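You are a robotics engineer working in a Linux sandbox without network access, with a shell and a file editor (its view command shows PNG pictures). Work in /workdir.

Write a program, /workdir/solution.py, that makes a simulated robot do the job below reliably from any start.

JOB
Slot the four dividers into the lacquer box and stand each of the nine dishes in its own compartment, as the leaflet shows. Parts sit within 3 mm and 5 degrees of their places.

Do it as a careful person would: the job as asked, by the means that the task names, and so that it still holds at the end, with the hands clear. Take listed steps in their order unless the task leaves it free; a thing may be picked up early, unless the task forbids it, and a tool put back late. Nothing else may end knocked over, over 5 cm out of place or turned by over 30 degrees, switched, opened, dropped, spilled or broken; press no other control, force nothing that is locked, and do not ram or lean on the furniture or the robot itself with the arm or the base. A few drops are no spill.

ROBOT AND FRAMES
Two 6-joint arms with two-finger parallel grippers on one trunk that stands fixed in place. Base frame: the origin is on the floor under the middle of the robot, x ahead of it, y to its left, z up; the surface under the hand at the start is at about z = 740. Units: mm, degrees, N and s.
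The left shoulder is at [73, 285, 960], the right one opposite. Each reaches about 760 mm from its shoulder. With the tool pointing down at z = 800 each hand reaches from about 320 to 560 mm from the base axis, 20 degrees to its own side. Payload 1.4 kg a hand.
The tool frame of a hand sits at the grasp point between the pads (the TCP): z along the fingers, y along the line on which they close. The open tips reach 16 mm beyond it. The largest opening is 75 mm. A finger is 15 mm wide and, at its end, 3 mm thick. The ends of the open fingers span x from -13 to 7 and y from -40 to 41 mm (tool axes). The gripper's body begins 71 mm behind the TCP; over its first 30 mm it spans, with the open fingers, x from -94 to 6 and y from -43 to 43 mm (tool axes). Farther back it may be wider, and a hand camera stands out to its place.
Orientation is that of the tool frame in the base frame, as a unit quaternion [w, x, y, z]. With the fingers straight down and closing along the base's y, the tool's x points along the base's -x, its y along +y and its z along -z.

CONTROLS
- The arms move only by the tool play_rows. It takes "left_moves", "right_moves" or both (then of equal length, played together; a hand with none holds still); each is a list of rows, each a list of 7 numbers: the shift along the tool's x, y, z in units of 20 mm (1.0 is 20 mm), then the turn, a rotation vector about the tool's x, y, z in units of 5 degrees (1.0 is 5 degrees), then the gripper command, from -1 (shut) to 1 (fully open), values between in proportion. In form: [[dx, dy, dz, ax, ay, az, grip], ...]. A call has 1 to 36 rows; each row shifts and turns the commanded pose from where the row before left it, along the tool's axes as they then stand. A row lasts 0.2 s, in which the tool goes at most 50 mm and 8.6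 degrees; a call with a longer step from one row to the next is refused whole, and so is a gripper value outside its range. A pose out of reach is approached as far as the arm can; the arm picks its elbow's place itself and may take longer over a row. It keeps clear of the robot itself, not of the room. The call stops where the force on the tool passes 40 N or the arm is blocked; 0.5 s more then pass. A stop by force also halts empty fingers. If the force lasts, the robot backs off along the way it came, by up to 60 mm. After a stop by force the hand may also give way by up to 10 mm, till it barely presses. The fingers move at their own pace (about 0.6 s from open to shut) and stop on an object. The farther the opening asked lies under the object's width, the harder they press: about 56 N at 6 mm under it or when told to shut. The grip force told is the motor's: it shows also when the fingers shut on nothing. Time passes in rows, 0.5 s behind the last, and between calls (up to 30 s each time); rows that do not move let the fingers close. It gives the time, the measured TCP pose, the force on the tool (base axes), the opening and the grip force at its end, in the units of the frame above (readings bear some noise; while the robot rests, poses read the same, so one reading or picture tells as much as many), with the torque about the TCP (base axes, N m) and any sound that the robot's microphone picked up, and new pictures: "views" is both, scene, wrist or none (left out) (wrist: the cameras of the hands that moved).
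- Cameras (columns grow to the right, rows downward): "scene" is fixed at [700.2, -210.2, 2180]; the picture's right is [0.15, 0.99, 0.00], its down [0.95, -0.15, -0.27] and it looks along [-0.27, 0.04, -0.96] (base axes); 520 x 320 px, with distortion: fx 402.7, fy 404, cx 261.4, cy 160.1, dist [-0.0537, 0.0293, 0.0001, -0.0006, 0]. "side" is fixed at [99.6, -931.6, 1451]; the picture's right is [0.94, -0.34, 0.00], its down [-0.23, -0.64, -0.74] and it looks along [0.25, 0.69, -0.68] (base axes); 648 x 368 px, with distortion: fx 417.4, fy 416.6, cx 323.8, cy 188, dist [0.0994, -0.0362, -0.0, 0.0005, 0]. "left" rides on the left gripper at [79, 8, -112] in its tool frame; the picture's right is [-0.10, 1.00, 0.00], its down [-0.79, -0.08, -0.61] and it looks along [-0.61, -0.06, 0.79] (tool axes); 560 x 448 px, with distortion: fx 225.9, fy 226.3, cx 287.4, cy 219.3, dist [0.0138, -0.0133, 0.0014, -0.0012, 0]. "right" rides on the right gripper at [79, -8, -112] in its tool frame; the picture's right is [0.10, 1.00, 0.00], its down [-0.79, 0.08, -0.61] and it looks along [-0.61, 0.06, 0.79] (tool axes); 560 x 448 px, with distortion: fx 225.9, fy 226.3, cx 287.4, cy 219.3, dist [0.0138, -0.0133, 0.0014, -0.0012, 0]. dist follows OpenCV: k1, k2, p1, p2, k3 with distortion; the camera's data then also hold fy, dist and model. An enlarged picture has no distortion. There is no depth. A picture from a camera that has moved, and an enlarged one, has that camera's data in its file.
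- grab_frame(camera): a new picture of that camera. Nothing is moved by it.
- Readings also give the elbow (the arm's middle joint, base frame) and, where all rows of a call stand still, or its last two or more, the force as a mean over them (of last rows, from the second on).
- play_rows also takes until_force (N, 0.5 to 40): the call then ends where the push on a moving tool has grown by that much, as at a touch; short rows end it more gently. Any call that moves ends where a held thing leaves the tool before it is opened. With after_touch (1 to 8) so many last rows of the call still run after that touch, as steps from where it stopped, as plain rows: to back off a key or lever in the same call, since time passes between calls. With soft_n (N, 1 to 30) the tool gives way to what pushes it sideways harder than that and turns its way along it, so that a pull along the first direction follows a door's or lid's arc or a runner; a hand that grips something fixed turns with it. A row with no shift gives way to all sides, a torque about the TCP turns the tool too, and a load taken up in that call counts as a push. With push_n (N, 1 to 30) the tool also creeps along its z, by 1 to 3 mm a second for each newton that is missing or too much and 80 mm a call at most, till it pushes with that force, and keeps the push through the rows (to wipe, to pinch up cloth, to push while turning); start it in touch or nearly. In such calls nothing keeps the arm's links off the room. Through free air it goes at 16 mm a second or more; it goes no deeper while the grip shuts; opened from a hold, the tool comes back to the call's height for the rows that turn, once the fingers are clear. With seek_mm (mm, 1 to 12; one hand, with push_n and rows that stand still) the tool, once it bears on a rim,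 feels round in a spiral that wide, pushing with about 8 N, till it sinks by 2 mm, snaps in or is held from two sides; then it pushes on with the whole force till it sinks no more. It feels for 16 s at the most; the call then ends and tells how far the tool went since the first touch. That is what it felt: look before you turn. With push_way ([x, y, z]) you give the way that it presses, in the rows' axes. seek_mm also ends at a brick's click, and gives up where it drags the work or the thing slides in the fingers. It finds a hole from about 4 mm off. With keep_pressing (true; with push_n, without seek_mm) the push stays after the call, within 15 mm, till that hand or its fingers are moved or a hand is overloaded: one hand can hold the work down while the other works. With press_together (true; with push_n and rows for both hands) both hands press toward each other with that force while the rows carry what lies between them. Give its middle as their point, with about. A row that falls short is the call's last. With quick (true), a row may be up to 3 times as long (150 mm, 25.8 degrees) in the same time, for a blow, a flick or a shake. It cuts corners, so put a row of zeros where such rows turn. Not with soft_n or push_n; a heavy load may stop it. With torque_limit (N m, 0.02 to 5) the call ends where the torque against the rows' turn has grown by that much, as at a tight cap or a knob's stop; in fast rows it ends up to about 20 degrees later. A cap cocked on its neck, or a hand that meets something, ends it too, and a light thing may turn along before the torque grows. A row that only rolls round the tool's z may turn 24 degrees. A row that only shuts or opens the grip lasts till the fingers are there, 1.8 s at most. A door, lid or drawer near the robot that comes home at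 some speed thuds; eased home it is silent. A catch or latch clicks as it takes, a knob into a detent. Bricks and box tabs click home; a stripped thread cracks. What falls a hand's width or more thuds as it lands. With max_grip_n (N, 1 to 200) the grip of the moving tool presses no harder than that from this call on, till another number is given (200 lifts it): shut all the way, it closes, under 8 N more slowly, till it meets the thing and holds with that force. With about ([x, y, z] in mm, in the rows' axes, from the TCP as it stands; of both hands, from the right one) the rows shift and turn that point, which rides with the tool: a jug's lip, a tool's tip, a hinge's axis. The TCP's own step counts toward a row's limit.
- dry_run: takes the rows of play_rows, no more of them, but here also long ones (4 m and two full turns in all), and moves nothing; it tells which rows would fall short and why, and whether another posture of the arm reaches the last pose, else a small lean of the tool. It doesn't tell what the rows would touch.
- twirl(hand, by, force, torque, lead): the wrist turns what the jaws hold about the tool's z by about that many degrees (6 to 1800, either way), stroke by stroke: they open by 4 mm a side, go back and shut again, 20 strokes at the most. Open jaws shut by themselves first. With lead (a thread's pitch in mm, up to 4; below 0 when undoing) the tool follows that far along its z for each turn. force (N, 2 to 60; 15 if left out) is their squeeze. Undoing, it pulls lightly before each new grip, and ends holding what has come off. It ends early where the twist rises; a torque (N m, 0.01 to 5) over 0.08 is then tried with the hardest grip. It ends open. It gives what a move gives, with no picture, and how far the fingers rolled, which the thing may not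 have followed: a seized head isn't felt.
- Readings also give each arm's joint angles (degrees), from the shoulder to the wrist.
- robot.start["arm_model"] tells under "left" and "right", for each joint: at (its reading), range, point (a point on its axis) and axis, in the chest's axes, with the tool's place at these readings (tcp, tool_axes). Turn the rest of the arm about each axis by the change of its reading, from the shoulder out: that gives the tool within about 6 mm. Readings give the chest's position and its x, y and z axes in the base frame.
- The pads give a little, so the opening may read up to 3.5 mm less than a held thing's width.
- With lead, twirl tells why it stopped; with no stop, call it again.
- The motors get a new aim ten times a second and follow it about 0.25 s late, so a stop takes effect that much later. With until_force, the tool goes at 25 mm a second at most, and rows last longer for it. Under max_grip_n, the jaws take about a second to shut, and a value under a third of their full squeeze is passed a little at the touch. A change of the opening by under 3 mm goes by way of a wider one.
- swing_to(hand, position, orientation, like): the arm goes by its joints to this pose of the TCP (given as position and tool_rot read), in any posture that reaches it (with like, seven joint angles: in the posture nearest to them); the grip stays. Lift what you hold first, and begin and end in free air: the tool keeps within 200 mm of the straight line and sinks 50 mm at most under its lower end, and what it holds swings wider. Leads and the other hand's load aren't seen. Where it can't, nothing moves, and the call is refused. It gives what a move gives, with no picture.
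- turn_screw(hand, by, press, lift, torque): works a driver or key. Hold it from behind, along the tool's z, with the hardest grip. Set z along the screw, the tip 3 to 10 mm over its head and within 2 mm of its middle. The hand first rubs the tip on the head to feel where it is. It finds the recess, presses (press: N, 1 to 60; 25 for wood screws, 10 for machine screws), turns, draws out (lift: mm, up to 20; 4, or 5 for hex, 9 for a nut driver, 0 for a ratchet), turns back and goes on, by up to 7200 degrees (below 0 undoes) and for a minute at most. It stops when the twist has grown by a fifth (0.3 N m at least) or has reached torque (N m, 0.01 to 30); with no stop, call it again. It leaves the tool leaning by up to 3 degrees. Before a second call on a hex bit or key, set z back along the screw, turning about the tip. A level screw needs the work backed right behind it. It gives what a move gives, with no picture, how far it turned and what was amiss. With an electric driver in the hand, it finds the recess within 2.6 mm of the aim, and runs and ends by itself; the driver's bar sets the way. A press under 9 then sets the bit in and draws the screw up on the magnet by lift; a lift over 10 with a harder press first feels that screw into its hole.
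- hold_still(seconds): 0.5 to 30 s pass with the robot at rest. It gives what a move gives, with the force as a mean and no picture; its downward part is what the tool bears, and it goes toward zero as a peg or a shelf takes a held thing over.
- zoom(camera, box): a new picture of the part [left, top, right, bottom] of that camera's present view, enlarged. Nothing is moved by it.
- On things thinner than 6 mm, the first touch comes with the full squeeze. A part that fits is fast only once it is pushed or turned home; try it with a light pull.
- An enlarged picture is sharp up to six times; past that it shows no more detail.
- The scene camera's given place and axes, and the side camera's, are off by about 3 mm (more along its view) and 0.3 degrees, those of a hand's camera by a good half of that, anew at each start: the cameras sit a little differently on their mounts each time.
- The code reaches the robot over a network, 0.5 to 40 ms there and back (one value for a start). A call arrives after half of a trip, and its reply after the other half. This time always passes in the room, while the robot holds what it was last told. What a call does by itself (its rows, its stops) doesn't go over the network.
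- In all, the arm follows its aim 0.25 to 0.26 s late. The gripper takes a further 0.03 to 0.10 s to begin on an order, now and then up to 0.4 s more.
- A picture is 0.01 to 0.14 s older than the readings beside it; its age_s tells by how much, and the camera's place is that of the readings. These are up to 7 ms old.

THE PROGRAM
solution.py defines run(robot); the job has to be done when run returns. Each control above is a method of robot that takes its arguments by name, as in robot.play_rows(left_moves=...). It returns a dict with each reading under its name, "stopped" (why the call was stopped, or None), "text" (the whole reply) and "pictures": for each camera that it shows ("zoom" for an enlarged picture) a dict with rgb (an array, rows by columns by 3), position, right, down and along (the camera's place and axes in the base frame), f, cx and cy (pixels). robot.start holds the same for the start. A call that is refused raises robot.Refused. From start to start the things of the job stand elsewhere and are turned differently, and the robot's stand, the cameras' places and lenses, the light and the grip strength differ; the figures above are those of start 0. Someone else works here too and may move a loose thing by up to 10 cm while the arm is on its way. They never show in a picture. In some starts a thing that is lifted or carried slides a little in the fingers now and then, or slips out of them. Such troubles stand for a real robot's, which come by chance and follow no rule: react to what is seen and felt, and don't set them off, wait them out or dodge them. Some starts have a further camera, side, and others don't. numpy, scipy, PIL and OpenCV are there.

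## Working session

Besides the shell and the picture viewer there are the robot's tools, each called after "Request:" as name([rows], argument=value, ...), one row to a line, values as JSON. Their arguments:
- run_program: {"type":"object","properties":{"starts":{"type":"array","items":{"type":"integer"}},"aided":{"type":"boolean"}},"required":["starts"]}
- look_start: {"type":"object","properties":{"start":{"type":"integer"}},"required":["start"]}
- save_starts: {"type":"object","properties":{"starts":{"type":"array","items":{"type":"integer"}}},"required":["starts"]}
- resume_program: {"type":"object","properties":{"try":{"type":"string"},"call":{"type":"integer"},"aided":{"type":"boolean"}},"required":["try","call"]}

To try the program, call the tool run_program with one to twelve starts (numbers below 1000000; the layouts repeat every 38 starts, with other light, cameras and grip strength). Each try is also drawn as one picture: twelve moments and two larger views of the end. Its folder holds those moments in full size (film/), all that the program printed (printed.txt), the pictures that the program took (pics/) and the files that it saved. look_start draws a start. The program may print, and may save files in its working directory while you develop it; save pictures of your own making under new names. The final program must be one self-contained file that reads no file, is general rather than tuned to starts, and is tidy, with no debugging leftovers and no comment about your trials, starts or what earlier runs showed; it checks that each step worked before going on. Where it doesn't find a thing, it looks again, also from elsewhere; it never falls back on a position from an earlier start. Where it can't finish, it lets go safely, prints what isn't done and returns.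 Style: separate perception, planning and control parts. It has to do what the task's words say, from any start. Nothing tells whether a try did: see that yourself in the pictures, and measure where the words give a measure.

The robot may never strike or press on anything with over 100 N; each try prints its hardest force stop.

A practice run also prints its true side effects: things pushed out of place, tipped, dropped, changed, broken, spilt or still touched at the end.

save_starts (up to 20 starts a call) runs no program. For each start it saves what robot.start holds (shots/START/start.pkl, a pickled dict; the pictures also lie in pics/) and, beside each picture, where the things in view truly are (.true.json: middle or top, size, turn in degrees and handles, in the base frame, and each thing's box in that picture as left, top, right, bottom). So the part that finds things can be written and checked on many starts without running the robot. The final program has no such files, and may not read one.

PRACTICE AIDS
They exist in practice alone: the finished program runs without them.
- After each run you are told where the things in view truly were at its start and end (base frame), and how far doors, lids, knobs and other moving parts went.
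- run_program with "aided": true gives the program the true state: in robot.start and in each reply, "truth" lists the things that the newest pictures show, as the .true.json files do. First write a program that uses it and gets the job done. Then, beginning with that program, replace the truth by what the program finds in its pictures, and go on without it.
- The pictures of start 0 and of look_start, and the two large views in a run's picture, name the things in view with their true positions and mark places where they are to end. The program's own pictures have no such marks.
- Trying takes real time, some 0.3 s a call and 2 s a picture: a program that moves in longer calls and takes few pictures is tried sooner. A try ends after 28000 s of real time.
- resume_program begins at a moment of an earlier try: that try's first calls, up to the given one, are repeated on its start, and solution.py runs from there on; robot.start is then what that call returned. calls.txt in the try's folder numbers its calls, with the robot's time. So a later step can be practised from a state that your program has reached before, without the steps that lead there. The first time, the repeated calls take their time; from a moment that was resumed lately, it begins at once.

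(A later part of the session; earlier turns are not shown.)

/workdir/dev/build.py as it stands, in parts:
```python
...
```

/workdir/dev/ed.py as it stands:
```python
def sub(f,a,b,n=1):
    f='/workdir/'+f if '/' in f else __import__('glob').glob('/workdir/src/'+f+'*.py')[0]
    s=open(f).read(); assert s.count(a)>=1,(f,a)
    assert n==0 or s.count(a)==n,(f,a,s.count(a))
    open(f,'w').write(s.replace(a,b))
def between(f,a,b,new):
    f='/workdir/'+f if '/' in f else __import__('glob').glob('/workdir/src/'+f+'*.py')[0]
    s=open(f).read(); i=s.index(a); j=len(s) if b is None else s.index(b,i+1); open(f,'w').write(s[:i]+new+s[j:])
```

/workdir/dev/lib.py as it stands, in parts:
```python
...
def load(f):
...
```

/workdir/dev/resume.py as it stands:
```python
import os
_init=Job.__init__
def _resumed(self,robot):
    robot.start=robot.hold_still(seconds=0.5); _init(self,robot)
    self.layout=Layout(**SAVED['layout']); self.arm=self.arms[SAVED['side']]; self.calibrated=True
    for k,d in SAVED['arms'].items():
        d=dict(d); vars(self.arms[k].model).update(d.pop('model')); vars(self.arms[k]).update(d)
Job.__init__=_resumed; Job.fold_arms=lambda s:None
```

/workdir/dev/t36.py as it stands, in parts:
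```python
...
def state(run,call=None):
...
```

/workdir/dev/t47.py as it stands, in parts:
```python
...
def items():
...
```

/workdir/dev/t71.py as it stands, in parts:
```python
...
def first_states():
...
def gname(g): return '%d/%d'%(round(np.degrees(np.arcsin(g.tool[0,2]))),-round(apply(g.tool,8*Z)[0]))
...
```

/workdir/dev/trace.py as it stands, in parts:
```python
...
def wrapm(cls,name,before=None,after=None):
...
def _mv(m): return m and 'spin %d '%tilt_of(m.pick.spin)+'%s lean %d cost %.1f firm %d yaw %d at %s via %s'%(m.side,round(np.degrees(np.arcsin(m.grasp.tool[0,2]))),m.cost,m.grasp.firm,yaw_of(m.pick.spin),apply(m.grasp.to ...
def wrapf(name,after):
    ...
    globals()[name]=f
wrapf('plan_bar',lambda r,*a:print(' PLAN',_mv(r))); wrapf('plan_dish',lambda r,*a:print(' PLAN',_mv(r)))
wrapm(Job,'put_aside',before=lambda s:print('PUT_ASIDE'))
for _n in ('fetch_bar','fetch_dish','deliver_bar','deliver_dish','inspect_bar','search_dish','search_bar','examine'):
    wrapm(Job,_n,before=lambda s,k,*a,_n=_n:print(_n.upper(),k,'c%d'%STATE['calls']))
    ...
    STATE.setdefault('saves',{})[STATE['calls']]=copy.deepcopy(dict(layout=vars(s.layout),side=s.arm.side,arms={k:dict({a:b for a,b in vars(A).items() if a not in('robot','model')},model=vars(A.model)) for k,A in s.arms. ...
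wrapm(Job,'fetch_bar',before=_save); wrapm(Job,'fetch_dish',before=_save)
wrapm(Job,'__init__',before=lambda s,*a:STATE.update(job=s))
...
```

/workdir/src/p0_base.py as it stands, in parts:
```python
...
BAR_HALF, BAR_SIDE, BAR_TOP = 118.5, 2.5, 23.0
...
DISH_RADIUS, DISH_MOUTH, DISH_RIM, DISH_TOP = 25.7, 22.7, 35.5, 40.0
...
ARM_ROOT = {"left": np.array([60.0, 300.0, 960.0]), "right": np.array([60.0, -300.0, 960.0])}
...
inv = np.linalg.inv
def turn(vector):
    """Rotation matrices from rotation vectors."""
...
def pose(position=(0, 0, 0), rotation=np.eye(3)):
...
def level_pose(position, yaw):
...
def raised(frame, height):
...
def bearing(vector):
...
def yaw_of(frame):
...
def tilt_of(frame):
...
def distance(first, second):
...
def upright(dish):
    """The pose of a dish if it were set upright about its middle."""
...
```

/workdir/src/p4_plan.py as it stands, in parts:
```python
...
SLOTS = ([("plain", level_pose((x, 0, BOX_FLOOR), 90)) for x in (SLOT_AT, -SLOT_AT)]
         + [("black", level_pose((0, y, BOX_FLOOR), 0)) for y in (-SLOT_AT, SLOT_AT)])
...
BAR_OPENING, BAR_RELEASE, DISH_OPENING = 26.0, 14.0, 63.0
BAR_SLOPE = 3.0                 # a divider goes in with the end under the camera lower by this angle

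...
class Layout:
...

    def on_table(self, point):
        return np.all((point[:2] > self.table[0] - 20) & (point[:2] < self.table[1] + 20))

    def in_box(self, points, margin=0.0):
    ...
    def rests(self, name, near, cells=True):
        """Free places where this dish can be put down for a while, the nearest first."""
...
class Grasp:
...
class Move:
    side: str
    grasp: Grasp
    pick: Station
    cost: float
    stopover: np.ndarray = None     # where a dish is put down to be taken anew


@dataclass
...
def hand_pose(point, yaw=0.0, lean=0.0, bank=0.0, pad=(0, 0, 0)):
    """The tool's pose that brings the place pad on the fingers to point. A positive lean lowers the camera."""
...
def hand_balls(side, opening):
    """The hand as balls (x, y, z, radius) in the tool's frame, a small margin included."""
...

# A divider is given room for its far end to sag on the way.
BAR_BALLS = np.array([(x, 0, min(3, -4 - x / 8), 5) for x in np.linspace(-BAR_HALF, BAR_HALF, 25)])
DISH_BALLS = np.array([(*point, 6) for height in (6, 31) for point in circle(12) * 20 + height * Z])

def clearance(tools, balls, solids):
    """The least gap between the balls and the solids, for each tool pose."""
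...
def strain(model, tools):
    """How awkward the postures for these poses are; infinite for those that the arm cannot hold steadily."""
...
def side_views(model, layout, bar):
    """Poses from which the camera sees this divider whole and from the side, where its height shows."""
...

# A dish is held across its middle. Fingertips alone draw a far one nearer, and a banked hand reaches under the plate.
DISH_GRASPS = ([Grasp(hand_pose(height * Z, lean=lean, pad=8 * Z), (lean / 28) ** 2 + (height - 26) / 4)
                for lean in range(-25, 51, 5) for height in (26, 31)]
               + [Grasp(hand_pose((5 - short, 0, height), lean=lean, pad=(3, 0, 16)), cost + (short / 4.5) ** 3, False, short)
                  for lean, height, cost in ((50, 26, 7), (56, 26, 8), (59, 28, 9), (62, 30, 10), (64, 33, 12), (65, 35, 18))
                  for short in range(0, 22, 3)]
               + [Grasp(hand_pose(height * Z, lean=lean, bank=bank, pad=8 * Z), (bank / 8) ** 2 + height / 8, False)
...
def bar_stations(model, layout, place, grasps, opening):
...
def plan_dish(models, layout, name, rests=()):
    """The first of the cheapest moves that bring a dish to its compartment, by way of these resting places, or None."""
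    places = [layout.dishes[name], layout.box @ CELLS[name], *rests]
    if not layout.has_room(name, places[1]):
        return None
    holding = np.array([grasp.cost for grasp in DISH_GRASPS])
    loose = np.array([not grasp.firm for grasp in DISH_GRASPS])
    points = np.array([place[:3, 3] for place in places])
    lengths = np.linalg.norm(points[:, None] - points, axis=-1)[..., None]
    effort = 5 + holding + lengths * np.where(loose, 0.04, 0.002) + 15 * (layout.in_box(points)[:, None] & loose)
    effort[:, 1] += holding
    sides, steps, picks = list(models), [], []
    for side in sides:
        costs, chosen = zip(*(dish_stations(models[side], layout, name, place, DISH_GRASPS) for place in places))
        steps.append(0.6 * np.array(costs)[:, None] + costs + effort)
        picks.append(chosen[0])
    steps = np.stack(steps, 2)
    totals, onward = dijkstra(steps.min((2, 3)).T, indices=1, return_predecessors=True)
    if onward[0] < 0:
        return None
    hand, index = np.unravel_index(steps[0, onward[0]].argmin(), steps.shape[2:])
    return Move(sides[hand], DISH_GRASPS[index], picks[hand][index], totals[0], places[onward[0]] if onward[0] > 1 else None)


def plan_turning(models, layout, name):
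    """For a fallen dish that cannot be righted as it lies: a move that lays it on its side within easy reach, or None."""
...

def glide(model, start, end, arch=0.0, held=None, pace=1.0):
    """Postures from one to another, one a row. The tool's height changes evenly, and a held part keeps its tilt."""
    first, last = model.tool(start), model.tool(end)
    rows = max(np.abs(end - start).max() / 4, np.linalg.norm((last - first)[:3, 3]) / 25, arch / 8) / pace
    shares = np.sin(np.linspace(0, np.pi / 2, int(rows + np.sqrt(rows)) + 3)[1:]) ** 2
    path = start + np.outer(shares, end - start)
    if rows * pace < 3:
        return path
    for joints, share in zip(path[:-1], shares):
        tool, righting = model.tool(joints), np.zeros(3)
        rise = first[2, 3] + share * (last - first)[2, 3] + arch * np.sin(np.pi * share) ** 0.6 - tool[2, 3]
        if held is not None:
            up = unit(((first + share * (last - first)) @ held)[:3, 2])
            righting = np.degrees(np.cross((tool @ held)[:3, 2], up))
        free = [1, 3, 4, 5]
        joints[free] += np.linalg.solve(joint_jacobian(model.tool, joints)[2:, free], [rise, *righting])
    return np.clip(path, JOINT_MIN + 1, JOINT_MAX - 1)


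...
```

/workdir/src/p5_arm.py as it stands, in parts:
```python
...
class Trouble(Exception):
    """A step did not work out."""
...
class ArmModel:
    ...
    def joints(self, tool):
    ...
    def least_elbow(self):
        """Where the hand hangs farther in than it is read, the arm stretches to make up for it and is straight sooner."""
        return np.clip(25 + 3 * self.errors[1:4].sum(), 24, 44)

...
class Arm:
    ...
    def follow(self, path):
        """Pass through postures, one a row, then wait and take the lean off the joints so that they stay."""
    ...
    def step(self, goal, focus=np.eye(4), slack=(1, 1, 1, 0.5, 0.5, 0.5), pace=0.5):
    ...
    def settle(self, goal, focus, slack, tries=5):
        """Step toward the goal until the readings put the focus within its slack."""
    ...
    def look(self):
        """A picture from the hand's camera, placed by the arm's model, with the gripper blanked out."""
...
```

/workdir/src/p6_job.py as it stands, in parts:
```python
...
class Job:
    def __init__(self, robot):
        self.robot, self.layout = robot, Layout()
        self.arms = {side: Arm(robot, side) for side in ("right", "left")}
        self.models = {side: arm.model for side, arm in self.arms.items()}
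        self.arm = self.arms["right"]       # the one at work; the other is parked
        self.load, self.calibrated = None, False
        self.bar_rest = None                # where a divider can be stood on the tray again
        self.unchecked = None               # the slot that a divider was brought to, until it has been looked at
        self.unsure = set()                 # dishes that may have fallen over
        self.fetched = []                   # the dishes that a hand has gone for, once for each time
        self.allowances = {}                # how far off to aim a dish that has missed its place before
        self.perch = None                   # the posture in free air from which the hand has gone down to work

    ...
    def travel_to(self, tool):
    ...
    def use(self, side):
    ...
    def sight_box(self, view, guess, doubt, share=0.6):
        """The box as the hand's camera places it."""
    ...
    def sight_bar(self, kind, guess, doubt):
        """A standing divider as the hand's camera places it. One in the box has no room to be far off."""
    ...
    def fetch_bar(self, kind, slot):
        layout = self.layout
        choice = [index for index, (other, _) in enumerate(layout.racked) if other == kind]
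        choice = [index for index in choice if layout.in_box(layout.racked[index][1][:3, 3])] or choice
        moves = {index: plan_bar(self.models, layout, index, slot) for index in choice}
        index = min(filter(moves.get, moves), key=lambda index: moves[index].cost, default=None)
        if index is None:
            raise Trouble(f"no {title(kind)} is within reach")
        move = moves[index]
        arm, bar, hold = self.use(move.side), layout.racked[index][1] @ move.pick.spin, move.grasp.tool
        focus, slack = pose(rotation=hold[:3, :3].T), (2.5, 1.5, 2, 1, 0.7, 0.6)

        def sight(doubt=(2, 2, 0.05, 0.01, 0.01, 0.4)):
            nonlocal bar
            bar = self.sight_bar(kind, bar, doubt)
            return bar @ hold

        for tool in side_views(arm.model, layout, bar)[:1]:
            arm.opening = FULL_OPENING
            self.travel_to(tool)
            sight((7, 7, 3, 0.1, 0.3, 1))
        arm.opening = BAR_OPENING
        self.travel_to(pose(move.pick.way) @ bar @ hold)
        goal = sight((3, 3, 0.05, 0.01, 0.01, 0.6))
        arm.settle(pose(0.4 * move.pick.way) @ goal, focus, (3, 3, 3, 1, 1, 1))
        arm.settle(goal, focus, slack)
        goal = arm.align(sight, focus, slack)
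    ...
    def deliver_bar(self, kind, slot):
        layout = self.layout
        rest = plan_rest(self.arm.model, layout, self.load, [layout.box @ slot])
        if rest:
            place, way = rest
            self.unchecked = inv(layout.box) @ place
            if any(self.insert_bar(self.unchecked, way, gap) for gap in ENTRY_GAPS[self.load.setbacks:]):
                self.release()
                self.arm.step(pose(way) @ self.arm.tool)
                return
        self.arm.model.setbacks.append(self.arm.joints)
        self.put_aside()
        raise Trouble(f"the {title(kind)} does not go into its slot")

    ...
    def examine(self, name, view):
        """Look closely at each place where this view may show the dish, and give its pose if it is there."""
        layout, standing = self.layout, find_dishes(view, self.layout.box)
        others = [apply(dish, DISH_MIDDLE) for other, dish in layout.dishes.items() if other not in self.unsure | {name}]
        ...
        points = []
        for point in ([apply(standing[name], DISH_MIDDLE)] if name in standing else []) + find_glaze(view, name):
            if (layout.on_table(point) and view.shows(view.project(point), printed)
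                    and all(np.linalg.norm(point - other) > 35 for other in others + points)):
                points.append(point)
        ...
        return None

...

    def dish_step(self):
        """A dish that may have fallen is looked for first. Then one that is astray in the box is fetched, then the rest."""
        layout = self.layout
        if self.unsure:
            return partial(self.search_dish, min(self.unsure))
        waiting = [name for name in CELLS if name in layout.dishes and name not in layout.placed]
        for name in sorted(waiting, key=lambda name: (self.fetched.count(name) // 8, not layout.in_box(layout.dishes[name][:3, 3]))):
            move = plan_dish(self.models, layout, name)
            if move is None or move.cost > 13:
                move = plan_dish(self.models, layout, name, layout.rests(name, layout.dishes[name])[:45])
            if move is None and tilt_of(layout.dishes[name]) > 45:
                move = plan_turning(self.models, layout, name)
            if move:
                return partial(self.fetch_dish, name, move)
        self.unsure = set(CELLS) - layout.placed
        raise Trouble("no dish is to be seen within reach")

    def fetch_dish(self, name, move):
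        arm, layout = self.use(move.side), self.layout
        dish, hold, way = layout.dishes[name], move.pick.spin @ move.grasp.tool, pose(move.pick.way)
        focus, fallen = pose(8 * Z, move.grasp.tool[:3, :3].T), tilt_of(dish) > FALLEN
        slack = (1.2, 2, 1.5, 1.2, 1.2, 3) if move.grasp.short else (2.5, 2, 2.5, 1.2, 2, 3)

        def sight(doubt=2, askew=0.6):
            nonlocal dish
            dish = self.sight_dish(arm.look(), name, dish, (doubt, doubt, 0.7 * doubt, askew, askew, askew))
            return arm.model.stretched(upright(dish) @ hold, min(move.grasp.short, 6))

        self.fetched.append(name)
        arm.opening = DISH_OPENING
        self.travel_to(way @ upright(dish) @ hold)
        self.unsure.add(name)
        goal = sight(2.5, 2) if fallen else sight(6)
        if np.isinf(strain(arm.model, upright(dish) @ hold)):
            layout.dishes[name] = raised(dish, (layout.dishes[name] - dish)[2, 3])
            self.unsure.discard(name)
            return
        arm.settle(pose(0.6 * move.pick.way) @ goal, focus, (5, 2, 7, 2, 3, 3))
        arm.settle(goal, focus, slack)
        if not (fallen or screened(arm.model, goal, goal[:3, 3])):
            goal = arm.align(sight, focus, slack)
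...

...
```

```bash
cd /workdir/dev; python3 - <<'E'
from ed import *
sub('p4','''    def on_table(self, point):
        return np.all((point[:2] > self.table[0] - 20) & (point[:2] < self.table[1] + 20))
''','''    def on_table(self, point, margin):
        return np.all((point[:2] > self.table[0] - margin) & (point[:2] < self.table[1] + margin))

    def is_far(self, name):
        return all(np.hypot(*(self.dishes[name][:3, 3] - root)[:2]) > SURE_REACH for root in ARM_ROOT.values())
''')
sub('p6','layout.on_table(point)','layout.on_table(point, 20)')
sub('p4','''BAR_SLOPE = 3.0  ''','''SURE_REACH = 705.0              # beyond this, only a look from near by tells whether the fingertips get to a dish
RAKE_GAIN, RAKE_RUN_UP = 30.0, 14.0     # a stroke draws a dish so much nearer, and begins so far beside it
BAR_SLOPE = 3.0  ''')
sub('p4','''    stopover: np.ndarray = None     # where a dish is put down to be taken anew
''','''    stopover: np.ndarray = None     # where a dish is put down to be taken anew
    stroke: np.ndarray = None       # the poses through which a divider goes to draw a dish nearer
''')
sub('p4','''
# A dish is held across its middle.''','''
# For drawing a far dish nearer, it is held so that it lengthens the arm.
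RAKE_GRASPS = [Grasp(hand_pose((-offset, 0, 17), lean=lean, pad=8 * Z), (lean / 18) ** 2)
               for lean in range(35, 56, 5) for offset in (62, 69, 78)]

# A dish is held across its middle.''')
sub('p4',', (64, 33, 12), (65, 35, 18))',', (64, 33, 12))')
sub('p4','range(0, 22, 3)','range(0, 10, 3)')
sub('p4','''    effort[:, 1] += holding
''','''    effort[:, 1] += holding
    if layout.is_far(name):
        effort[0, 1] = np.inf
''')
sub('p4','''def glide(model''','''def strokes(model, layout, name):
    """The clear ways for a divider to come down slantwise behind a dish and push it aside and inward."""
    dish, solids = upright(layout.dishes[name]), layout.solids(model, name)
    for side, slant, slope in itertools.product((-1, 1), range(15, 41, 5), (3, 8, 13, 18)):
        frame = level_pose(dish[:3, 3], bearing(dish[:3, 3] - ARM_ROOT[model.side]) + side * slant)
        push = side * Y * RAKE_GAIN / np.sin(np.radians(slant))
        dishes = frame @ pose(np.linspace(5 * Z, push + 5 * Z, 4))
        start = pose((25, -side * (DISH_RADIUS + BAR_SIDE + RAKE_RUN_UP), 12), turn(Y * slope)) @ pose(-X * BAR_HALF)
        bars = frame @ pose(np.linspace(0, push + side * Y * RAKE_RUN_UP, 5)) @ start
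        if (layout.on_table(dishes[-1, :3, 3], -60) and clearance(dishes, DISH_BALLS, solids).min() > 3
                and clearance(bars, EDGE_BALLS, solids).min() > 3):
            yield bars


def plan_rake(models, layout, name):
    """The best way to take the last divider out of the box and draw a far dish nearer with it, or None."""
    moves, bar = [], layout.box @ layout.filled[-1][1]
    for side, model in models.items():
        pick_costs, picks = bar_stations(model, layout, bar, RAKE_GRASPS, BAR_OPENING)
        balls, solids = hand_balls(side, 2 * BAR_SIDE), layout.solids(model)
        for stroke, (grasp, pick, cost) in itertools.product(strokes(model, layout, name), zip(RAKE_GRASPS, picks, pick_costs)):
            cost += grasp.cost + strain(model, stroke @ grasp.tool).max() + distance(stroke[0], stroke[-1]) / 20
            if np.isfinite(cost) and clearance(stroke @ grasp.tool, balls, solids).min() > 3:
                moves.append(Move(side, grasp, pick, cost, stroke=stroke))
    return min(moves, key=lambda move: move.cost, default=None)


def glide(model''')
sub('p4','''# A divider is given room for its far end to sag on the way.
BAR_BALLS = np.array([(x, 0, min(3, -4 - x / 8), 5) for x in np.linspace(-BAR_HALF, BAR_HALF, 25)])
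''','''# A divider's lower edge, and the same with room for its far end to sag on the way.
EDGE_BALLS = np.array([(x, 0, 3, 5) for x in np.linspace(-BAR_HALF, BAR_HALF, 25)])
BAR_BALLS = np.array([(x, y, min(z, -4 - x / 8), radius) for x, y, z, radius in EDGE_BALLS])
''')
sub('p5','''        """Where the hand hangs farther in than it is read, the arm stretches to make up for it and is straight sooner."""
        return np.clip(25 + 3 * self.errors[1:4].sum(), 24, 44)''','''        """The more the hand's pitch differs from its reading, the sooner a straighter elbow gains no more reach."""
        return min(25 + 3 * abs(self.errors[1:4].sum()), 44)''')
sub('p6','''        move = moves[index]
        arm, bar, hold = self.use(move.side), layout.racked[index][1] @ move.pick.spin, move.grasp.tool
        focus, slack = pose(rotation=hold[:3, :3].T), (2.5, 1.5, 2, 1, 0.7, 0.6)

        def sight(doubt=(2, 2, 0.05, 0.01, 0.01, 0.4)):
            nonlocal bar
            bar = self.sight_bar(kind, bar, doubt)
            return bar @ hold

        for tool in side_views(arm.model, layout, bar)[:1]:
''','''        self.take_bar(index, moves[index])

    def take_bar(self, index, move):
        """Go down on a standing divider and lift it. One that is seated in its slot is steered for by the box."""
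        arm, layout, hold = self.use(move.side), self.layout, move.grasp.tool
        kind, bar = layout.racked[index][0], layout.racked[index][1] @ move.pick.spin
        focus, slack = pose(rotation=hold[:3, :3].T), (2.5, 1.5, 2, 1, 0.7, 0.6)
        seat = inv(layout.box) @ bar
        seated = any(distance(seat, slot) < 1 for _, slot in SLOTS)

        def sight(doubt=(2, 2, 0.05, 0.01, 0.01, 0.4)):
            nonlocal bar
            bar = self.sight_box(arm.look(), bar @ inv(seat), doubt[0]) @ seat if seated else self.sight_bar(kind, bar, doubt)
            return bar @ hold

        for tool in [] if seated else side_views(arm.model, layout, bar)[:1]:
''')
sub('p6','ENTRY_GAPS[self.load.setbacks:]','ENTRY_GAPS[self.load.setbacks % 4:]')
between('p6','    def dish_step(self):','    def fetch_dish(self','''    def dish_step(self):
        """A dish that may have fallen is looked for first. One that is astray in the box or far off goes before the rest."""
        layout = self.layout
        if self.unsure:
            return partial(self.search_dish, min(self.unsure))

        def rank(name):
            return self.fetched.count(name) // 8, not layout.in_box(layout.dishes[name][:3, 3]), not layout.is_far(name)

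        for name in sorted((name for name in CELLS if name in layout.dishes and name not in layout.placed), key=rank):
            move = plan_dish(self.models, layout, name)
            if move is None or move.cost > 13:
                move = plan_dish(self.models, layout, name, layout.rests(name, layout.dishes[name])[:45])
            if move is None and tilt_of(layout.dishes[name]) > 45:
                move = plan_turning(self.models, layout, name)
            if layout.is_far(name) and (move is None or name in self.reached_for):
                move = plan_rake(self.models, layout, name) or move
            if move:
                return partial(self.fetch_dish if move.stroke is None else self.rake_dish, name, move)
        self.unsure = set(CELLS) - layout.placed
        raise Trouble("no dish is to be seen within reach")

    def rake_dish(self, name, move):
        """Draw a dish nearer with the last divider. Putting that back is then the next step."""
        layout = self.layout
        kind, slot = layout.filled.pop()
        layout.racked.append((kind, layout.box @ slot))
        self.take_bar(-1, move)
        arm, tools = self.arm, move.stroke @ inv(self.load.pose)
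        self.fetched.append(name)
        self.reached_for.discard(name)
        self.travel_to(raised(tools[0], 60))
        self.unsure.add(name)
        arm.settle(tools[0], self.load.pose @ pose(X * BAR_HALF), (4, 3, 3, 2, 1, 1))
        postures = arm.model.joints(tools)
        arm.follow(np.concatenate([np.linspace(start, end, 6)[1:] for start, end in zip(postures, postures[1:])]))
        layout.dishes[name] = pose((tools[-1] - tools[0])[:3, 3]) @ layout.dishes[name]
        arm.step(tools[-2], pace=0.25)
        arm.step(raised(tools[-2], 60))

''')
sub('p6','''        self.allowances = {}  ''','''        self.reached_for = set()            # dishes that the fingers have gone down to
        self.allowances = {}  ''')
sub('p6','''            return
        arm.settle(pose(0.6 * move.pick.way)''','''            return
        self.reached_for.add(name)
        arm.settle(pose(0.6 * move.pick.way)''')
sub('dev/trace.py',"wrapf('plan_dish',lambda r,*a:print(' PLAN',_mv(r)))","wrapf('plan_dish',lambda r,*a:print(' PLAN',_mv(r))); wrapf('plan_rake',lambda r,*a:print(' PLAN rake',_mv(r),r and (r.stroke[[0,-1],:3,3].ravel(),round(yaw_of(r.stroke[0])),round(tilt_of(r.stroke[0])))))")
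sub('dev/trace.py',"for _n in ('fetch_bar',","for _n in ('rake_dish','fetch_bar',")
sub('dev/trace.py',"wrapm(Job,'fetch_bar',before=_save);","wrapm(Job,'rake_dish',before=_save); wrapm(Job,'fetch_bar',before=_save);")
E
cat > t73.py <<'E'
from t71 import *
for k,(run,c) in first_states().items():
    lay,models=state(run,c); m=models['right']
    if lay.table is None: lay.table=np.array([(250,-620),(980,620)])
    for name in lay.dishes:
        if not lay.is_far(name): continue
        t=time.time(); r=plan_rake(models,lay,name)
        print(k,name,lay.dishes[name][:2,3],'e %.1f'%m.errors[1:4].sum(),r and (gname(r.grasp),round(r.cost,1),r.stroke[[0,-1],:3,3].ravel(),round(yaw_of(r.stroke[0])),round(tilt_of(r.stroke[0])),m.joints(r.stroke@r.grasp.tool)[[0,-1]].round().ravel()),'%.1fs'%(time.time()-t))
        mv=plan_dish(models,lay,name,lay.rests(name,lay.dishes[name])[:12]); print('    pinch',mv and (gname(mv.grasp),mv.grasp.short))
E
python3 t73.py
```

```text
6 carrot [ 778.89 -314.8 ] e -3.4 ('50/78', np.float64(15.9), array([ 717.46, -396.76,  760.2 ,  681.79, -331.93,  760.2 ]), 29, 3, array([-20.,  68.,  52.,  28.,  33.,  39., -14.,  54.,  80.,  11.,  30.,  34.])) 0.4s
    pinch ('64/4', 3)
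7 egg roll [ 798.87 -357.72] e 4.4 ('40/78', np.float64(12.4), array([ 726.26, -429.97,  760.2 ,  696.45, -350.39,  760.2 ]), 21, 3, array([-20.,  63.,  56.,  27.,  23.,  39., -12.,  50.,  81.,  12.,  19.,  32.])) 0.6s
    pinch ('62/4', 3)
12 fish cake [ 794.67 -267.51] e 2.4 ('35/78', np.float64(11.7), array([ 718.31, -199.24,  760.2 ,  687.77, -296.26,  760.2 ]), -17, 3, array([ 15.,  67.,  47.,  36., -15., -27.,   5.,  53.,  74.,  20., -11., -18.])) 0.6s
    pinch ('64/4', 3)
24 lotus root [ 722.75 -544.11] e 4.3 ('40/78', np.float64(13.1), array([ 632.12, -585.96,  780.66,  632.51, -484.25,  780.66]), 0, 13, array([-32.,  60.,  51.,  42.,  14.,  31., -22.,  46.,  76.,  28.,  10.,  22.])) 0.4s
    pinch ('56/3', 3)
28 black bean [ 800.27 -362.31] e -0.9 ('50/62', np.float64(17.5), array([ 718.7 , -419.84,  780.66,  695.72, -291.98,  780.66]), 10, 13, array([-14.,  65.,  46.,  35.,  14.,  20.,  -1.,  52.,  71.,  21.,   7.,   9.])) 0.3s
    pinch ('64/7', 6)
34 fish cake [ 748.79 -513.16] e -4.2 ('50/78', np.float64(15.6), array([ 667.12, -575.  ,  760.2 ,  650.72, -502.84,  760.2 ]), 13, 3, array([-34.,  69.,  49.,  30.,  33.,  37., -29.,  55.,  78.,  12.,  29.,  32.])) 0.2s
    pinch None
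```

```bash
cd /workdir; ls; wc -l src/*.py; python3 dev/build.py trace; python3 dev/lint.py
```

```text
dev
pics
runs
shots
solution.py
src
start0
   163 src/p0_base.py
   162 src/p1_edges.py
   156 src/p2_shapes.py
   270 src/p3_survey.py
   448 src/p4_plan.py
   204 src/p5_arm.py
   574 src/p6_job.py
  1977 total
unused local joint_jacobian here
unused local box_outline toward
unused local box_outline measure
unused local leaflet_outline eye
unused local finger_sections opening
unused local finger_sections side
unused local finger_sections z
unused local finger_sections thickness
unused local gripper_solids tool
unused local finger_outline eye
unused local finger_outline opening
unused local finger_outline inner
unused local finger_outline outer
unused local find_box yaw
unused local find_racked_bars guess
unused local looks_plain red
unused local ring_looks radius
unused local ring_looks layers
unused local dish_likeness seen
unused local dish_likeness flaw
unused local fit_stray_dish point
unused local fit_stray_dish chance
unused local rests cells
unused local solids without
unused local solids wall
unused local hand_balls opening
unused local hand_balls back
unused local hand_balls thickness
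unused local viewpoint point
unused local viewpoint yaw
unused local lookouts layout
unused local lookouts root
unused local lookouts outward
unused local side_views model
unused local side_views inward
unused local plan_bar side
unused local _rows_to spin
unused local _rows_to grip
unused local feel_along focus
unused local feel_along slack
unused local table_view size
unused local sight_held_bar close
unused local sight_held_bar pivot
unused local sight_held_bar outline
unused local fetch_bar slot
unused local _view a
unused local _view k
unused local _st0 a
unused local _st0 k
unused local _st1 r
unused local _st1 a
unused local _st1 k
unused local lambda r
unused local lambda a
unused local lambda k
unused local lambda r
unused local lambda a
unused local lambda a
unused local lambda a
unused local lambda a
unused local lambda s
unused local lambda s
unused local lambda a
unused local lambda s
unused local lambda a
unused local lambda r
unused local lambda r
unused local _save a
unused local lambda a
unused local lambda s
undefined set() unused set()
attrs used once ['__getattr__'] long lines 25
```

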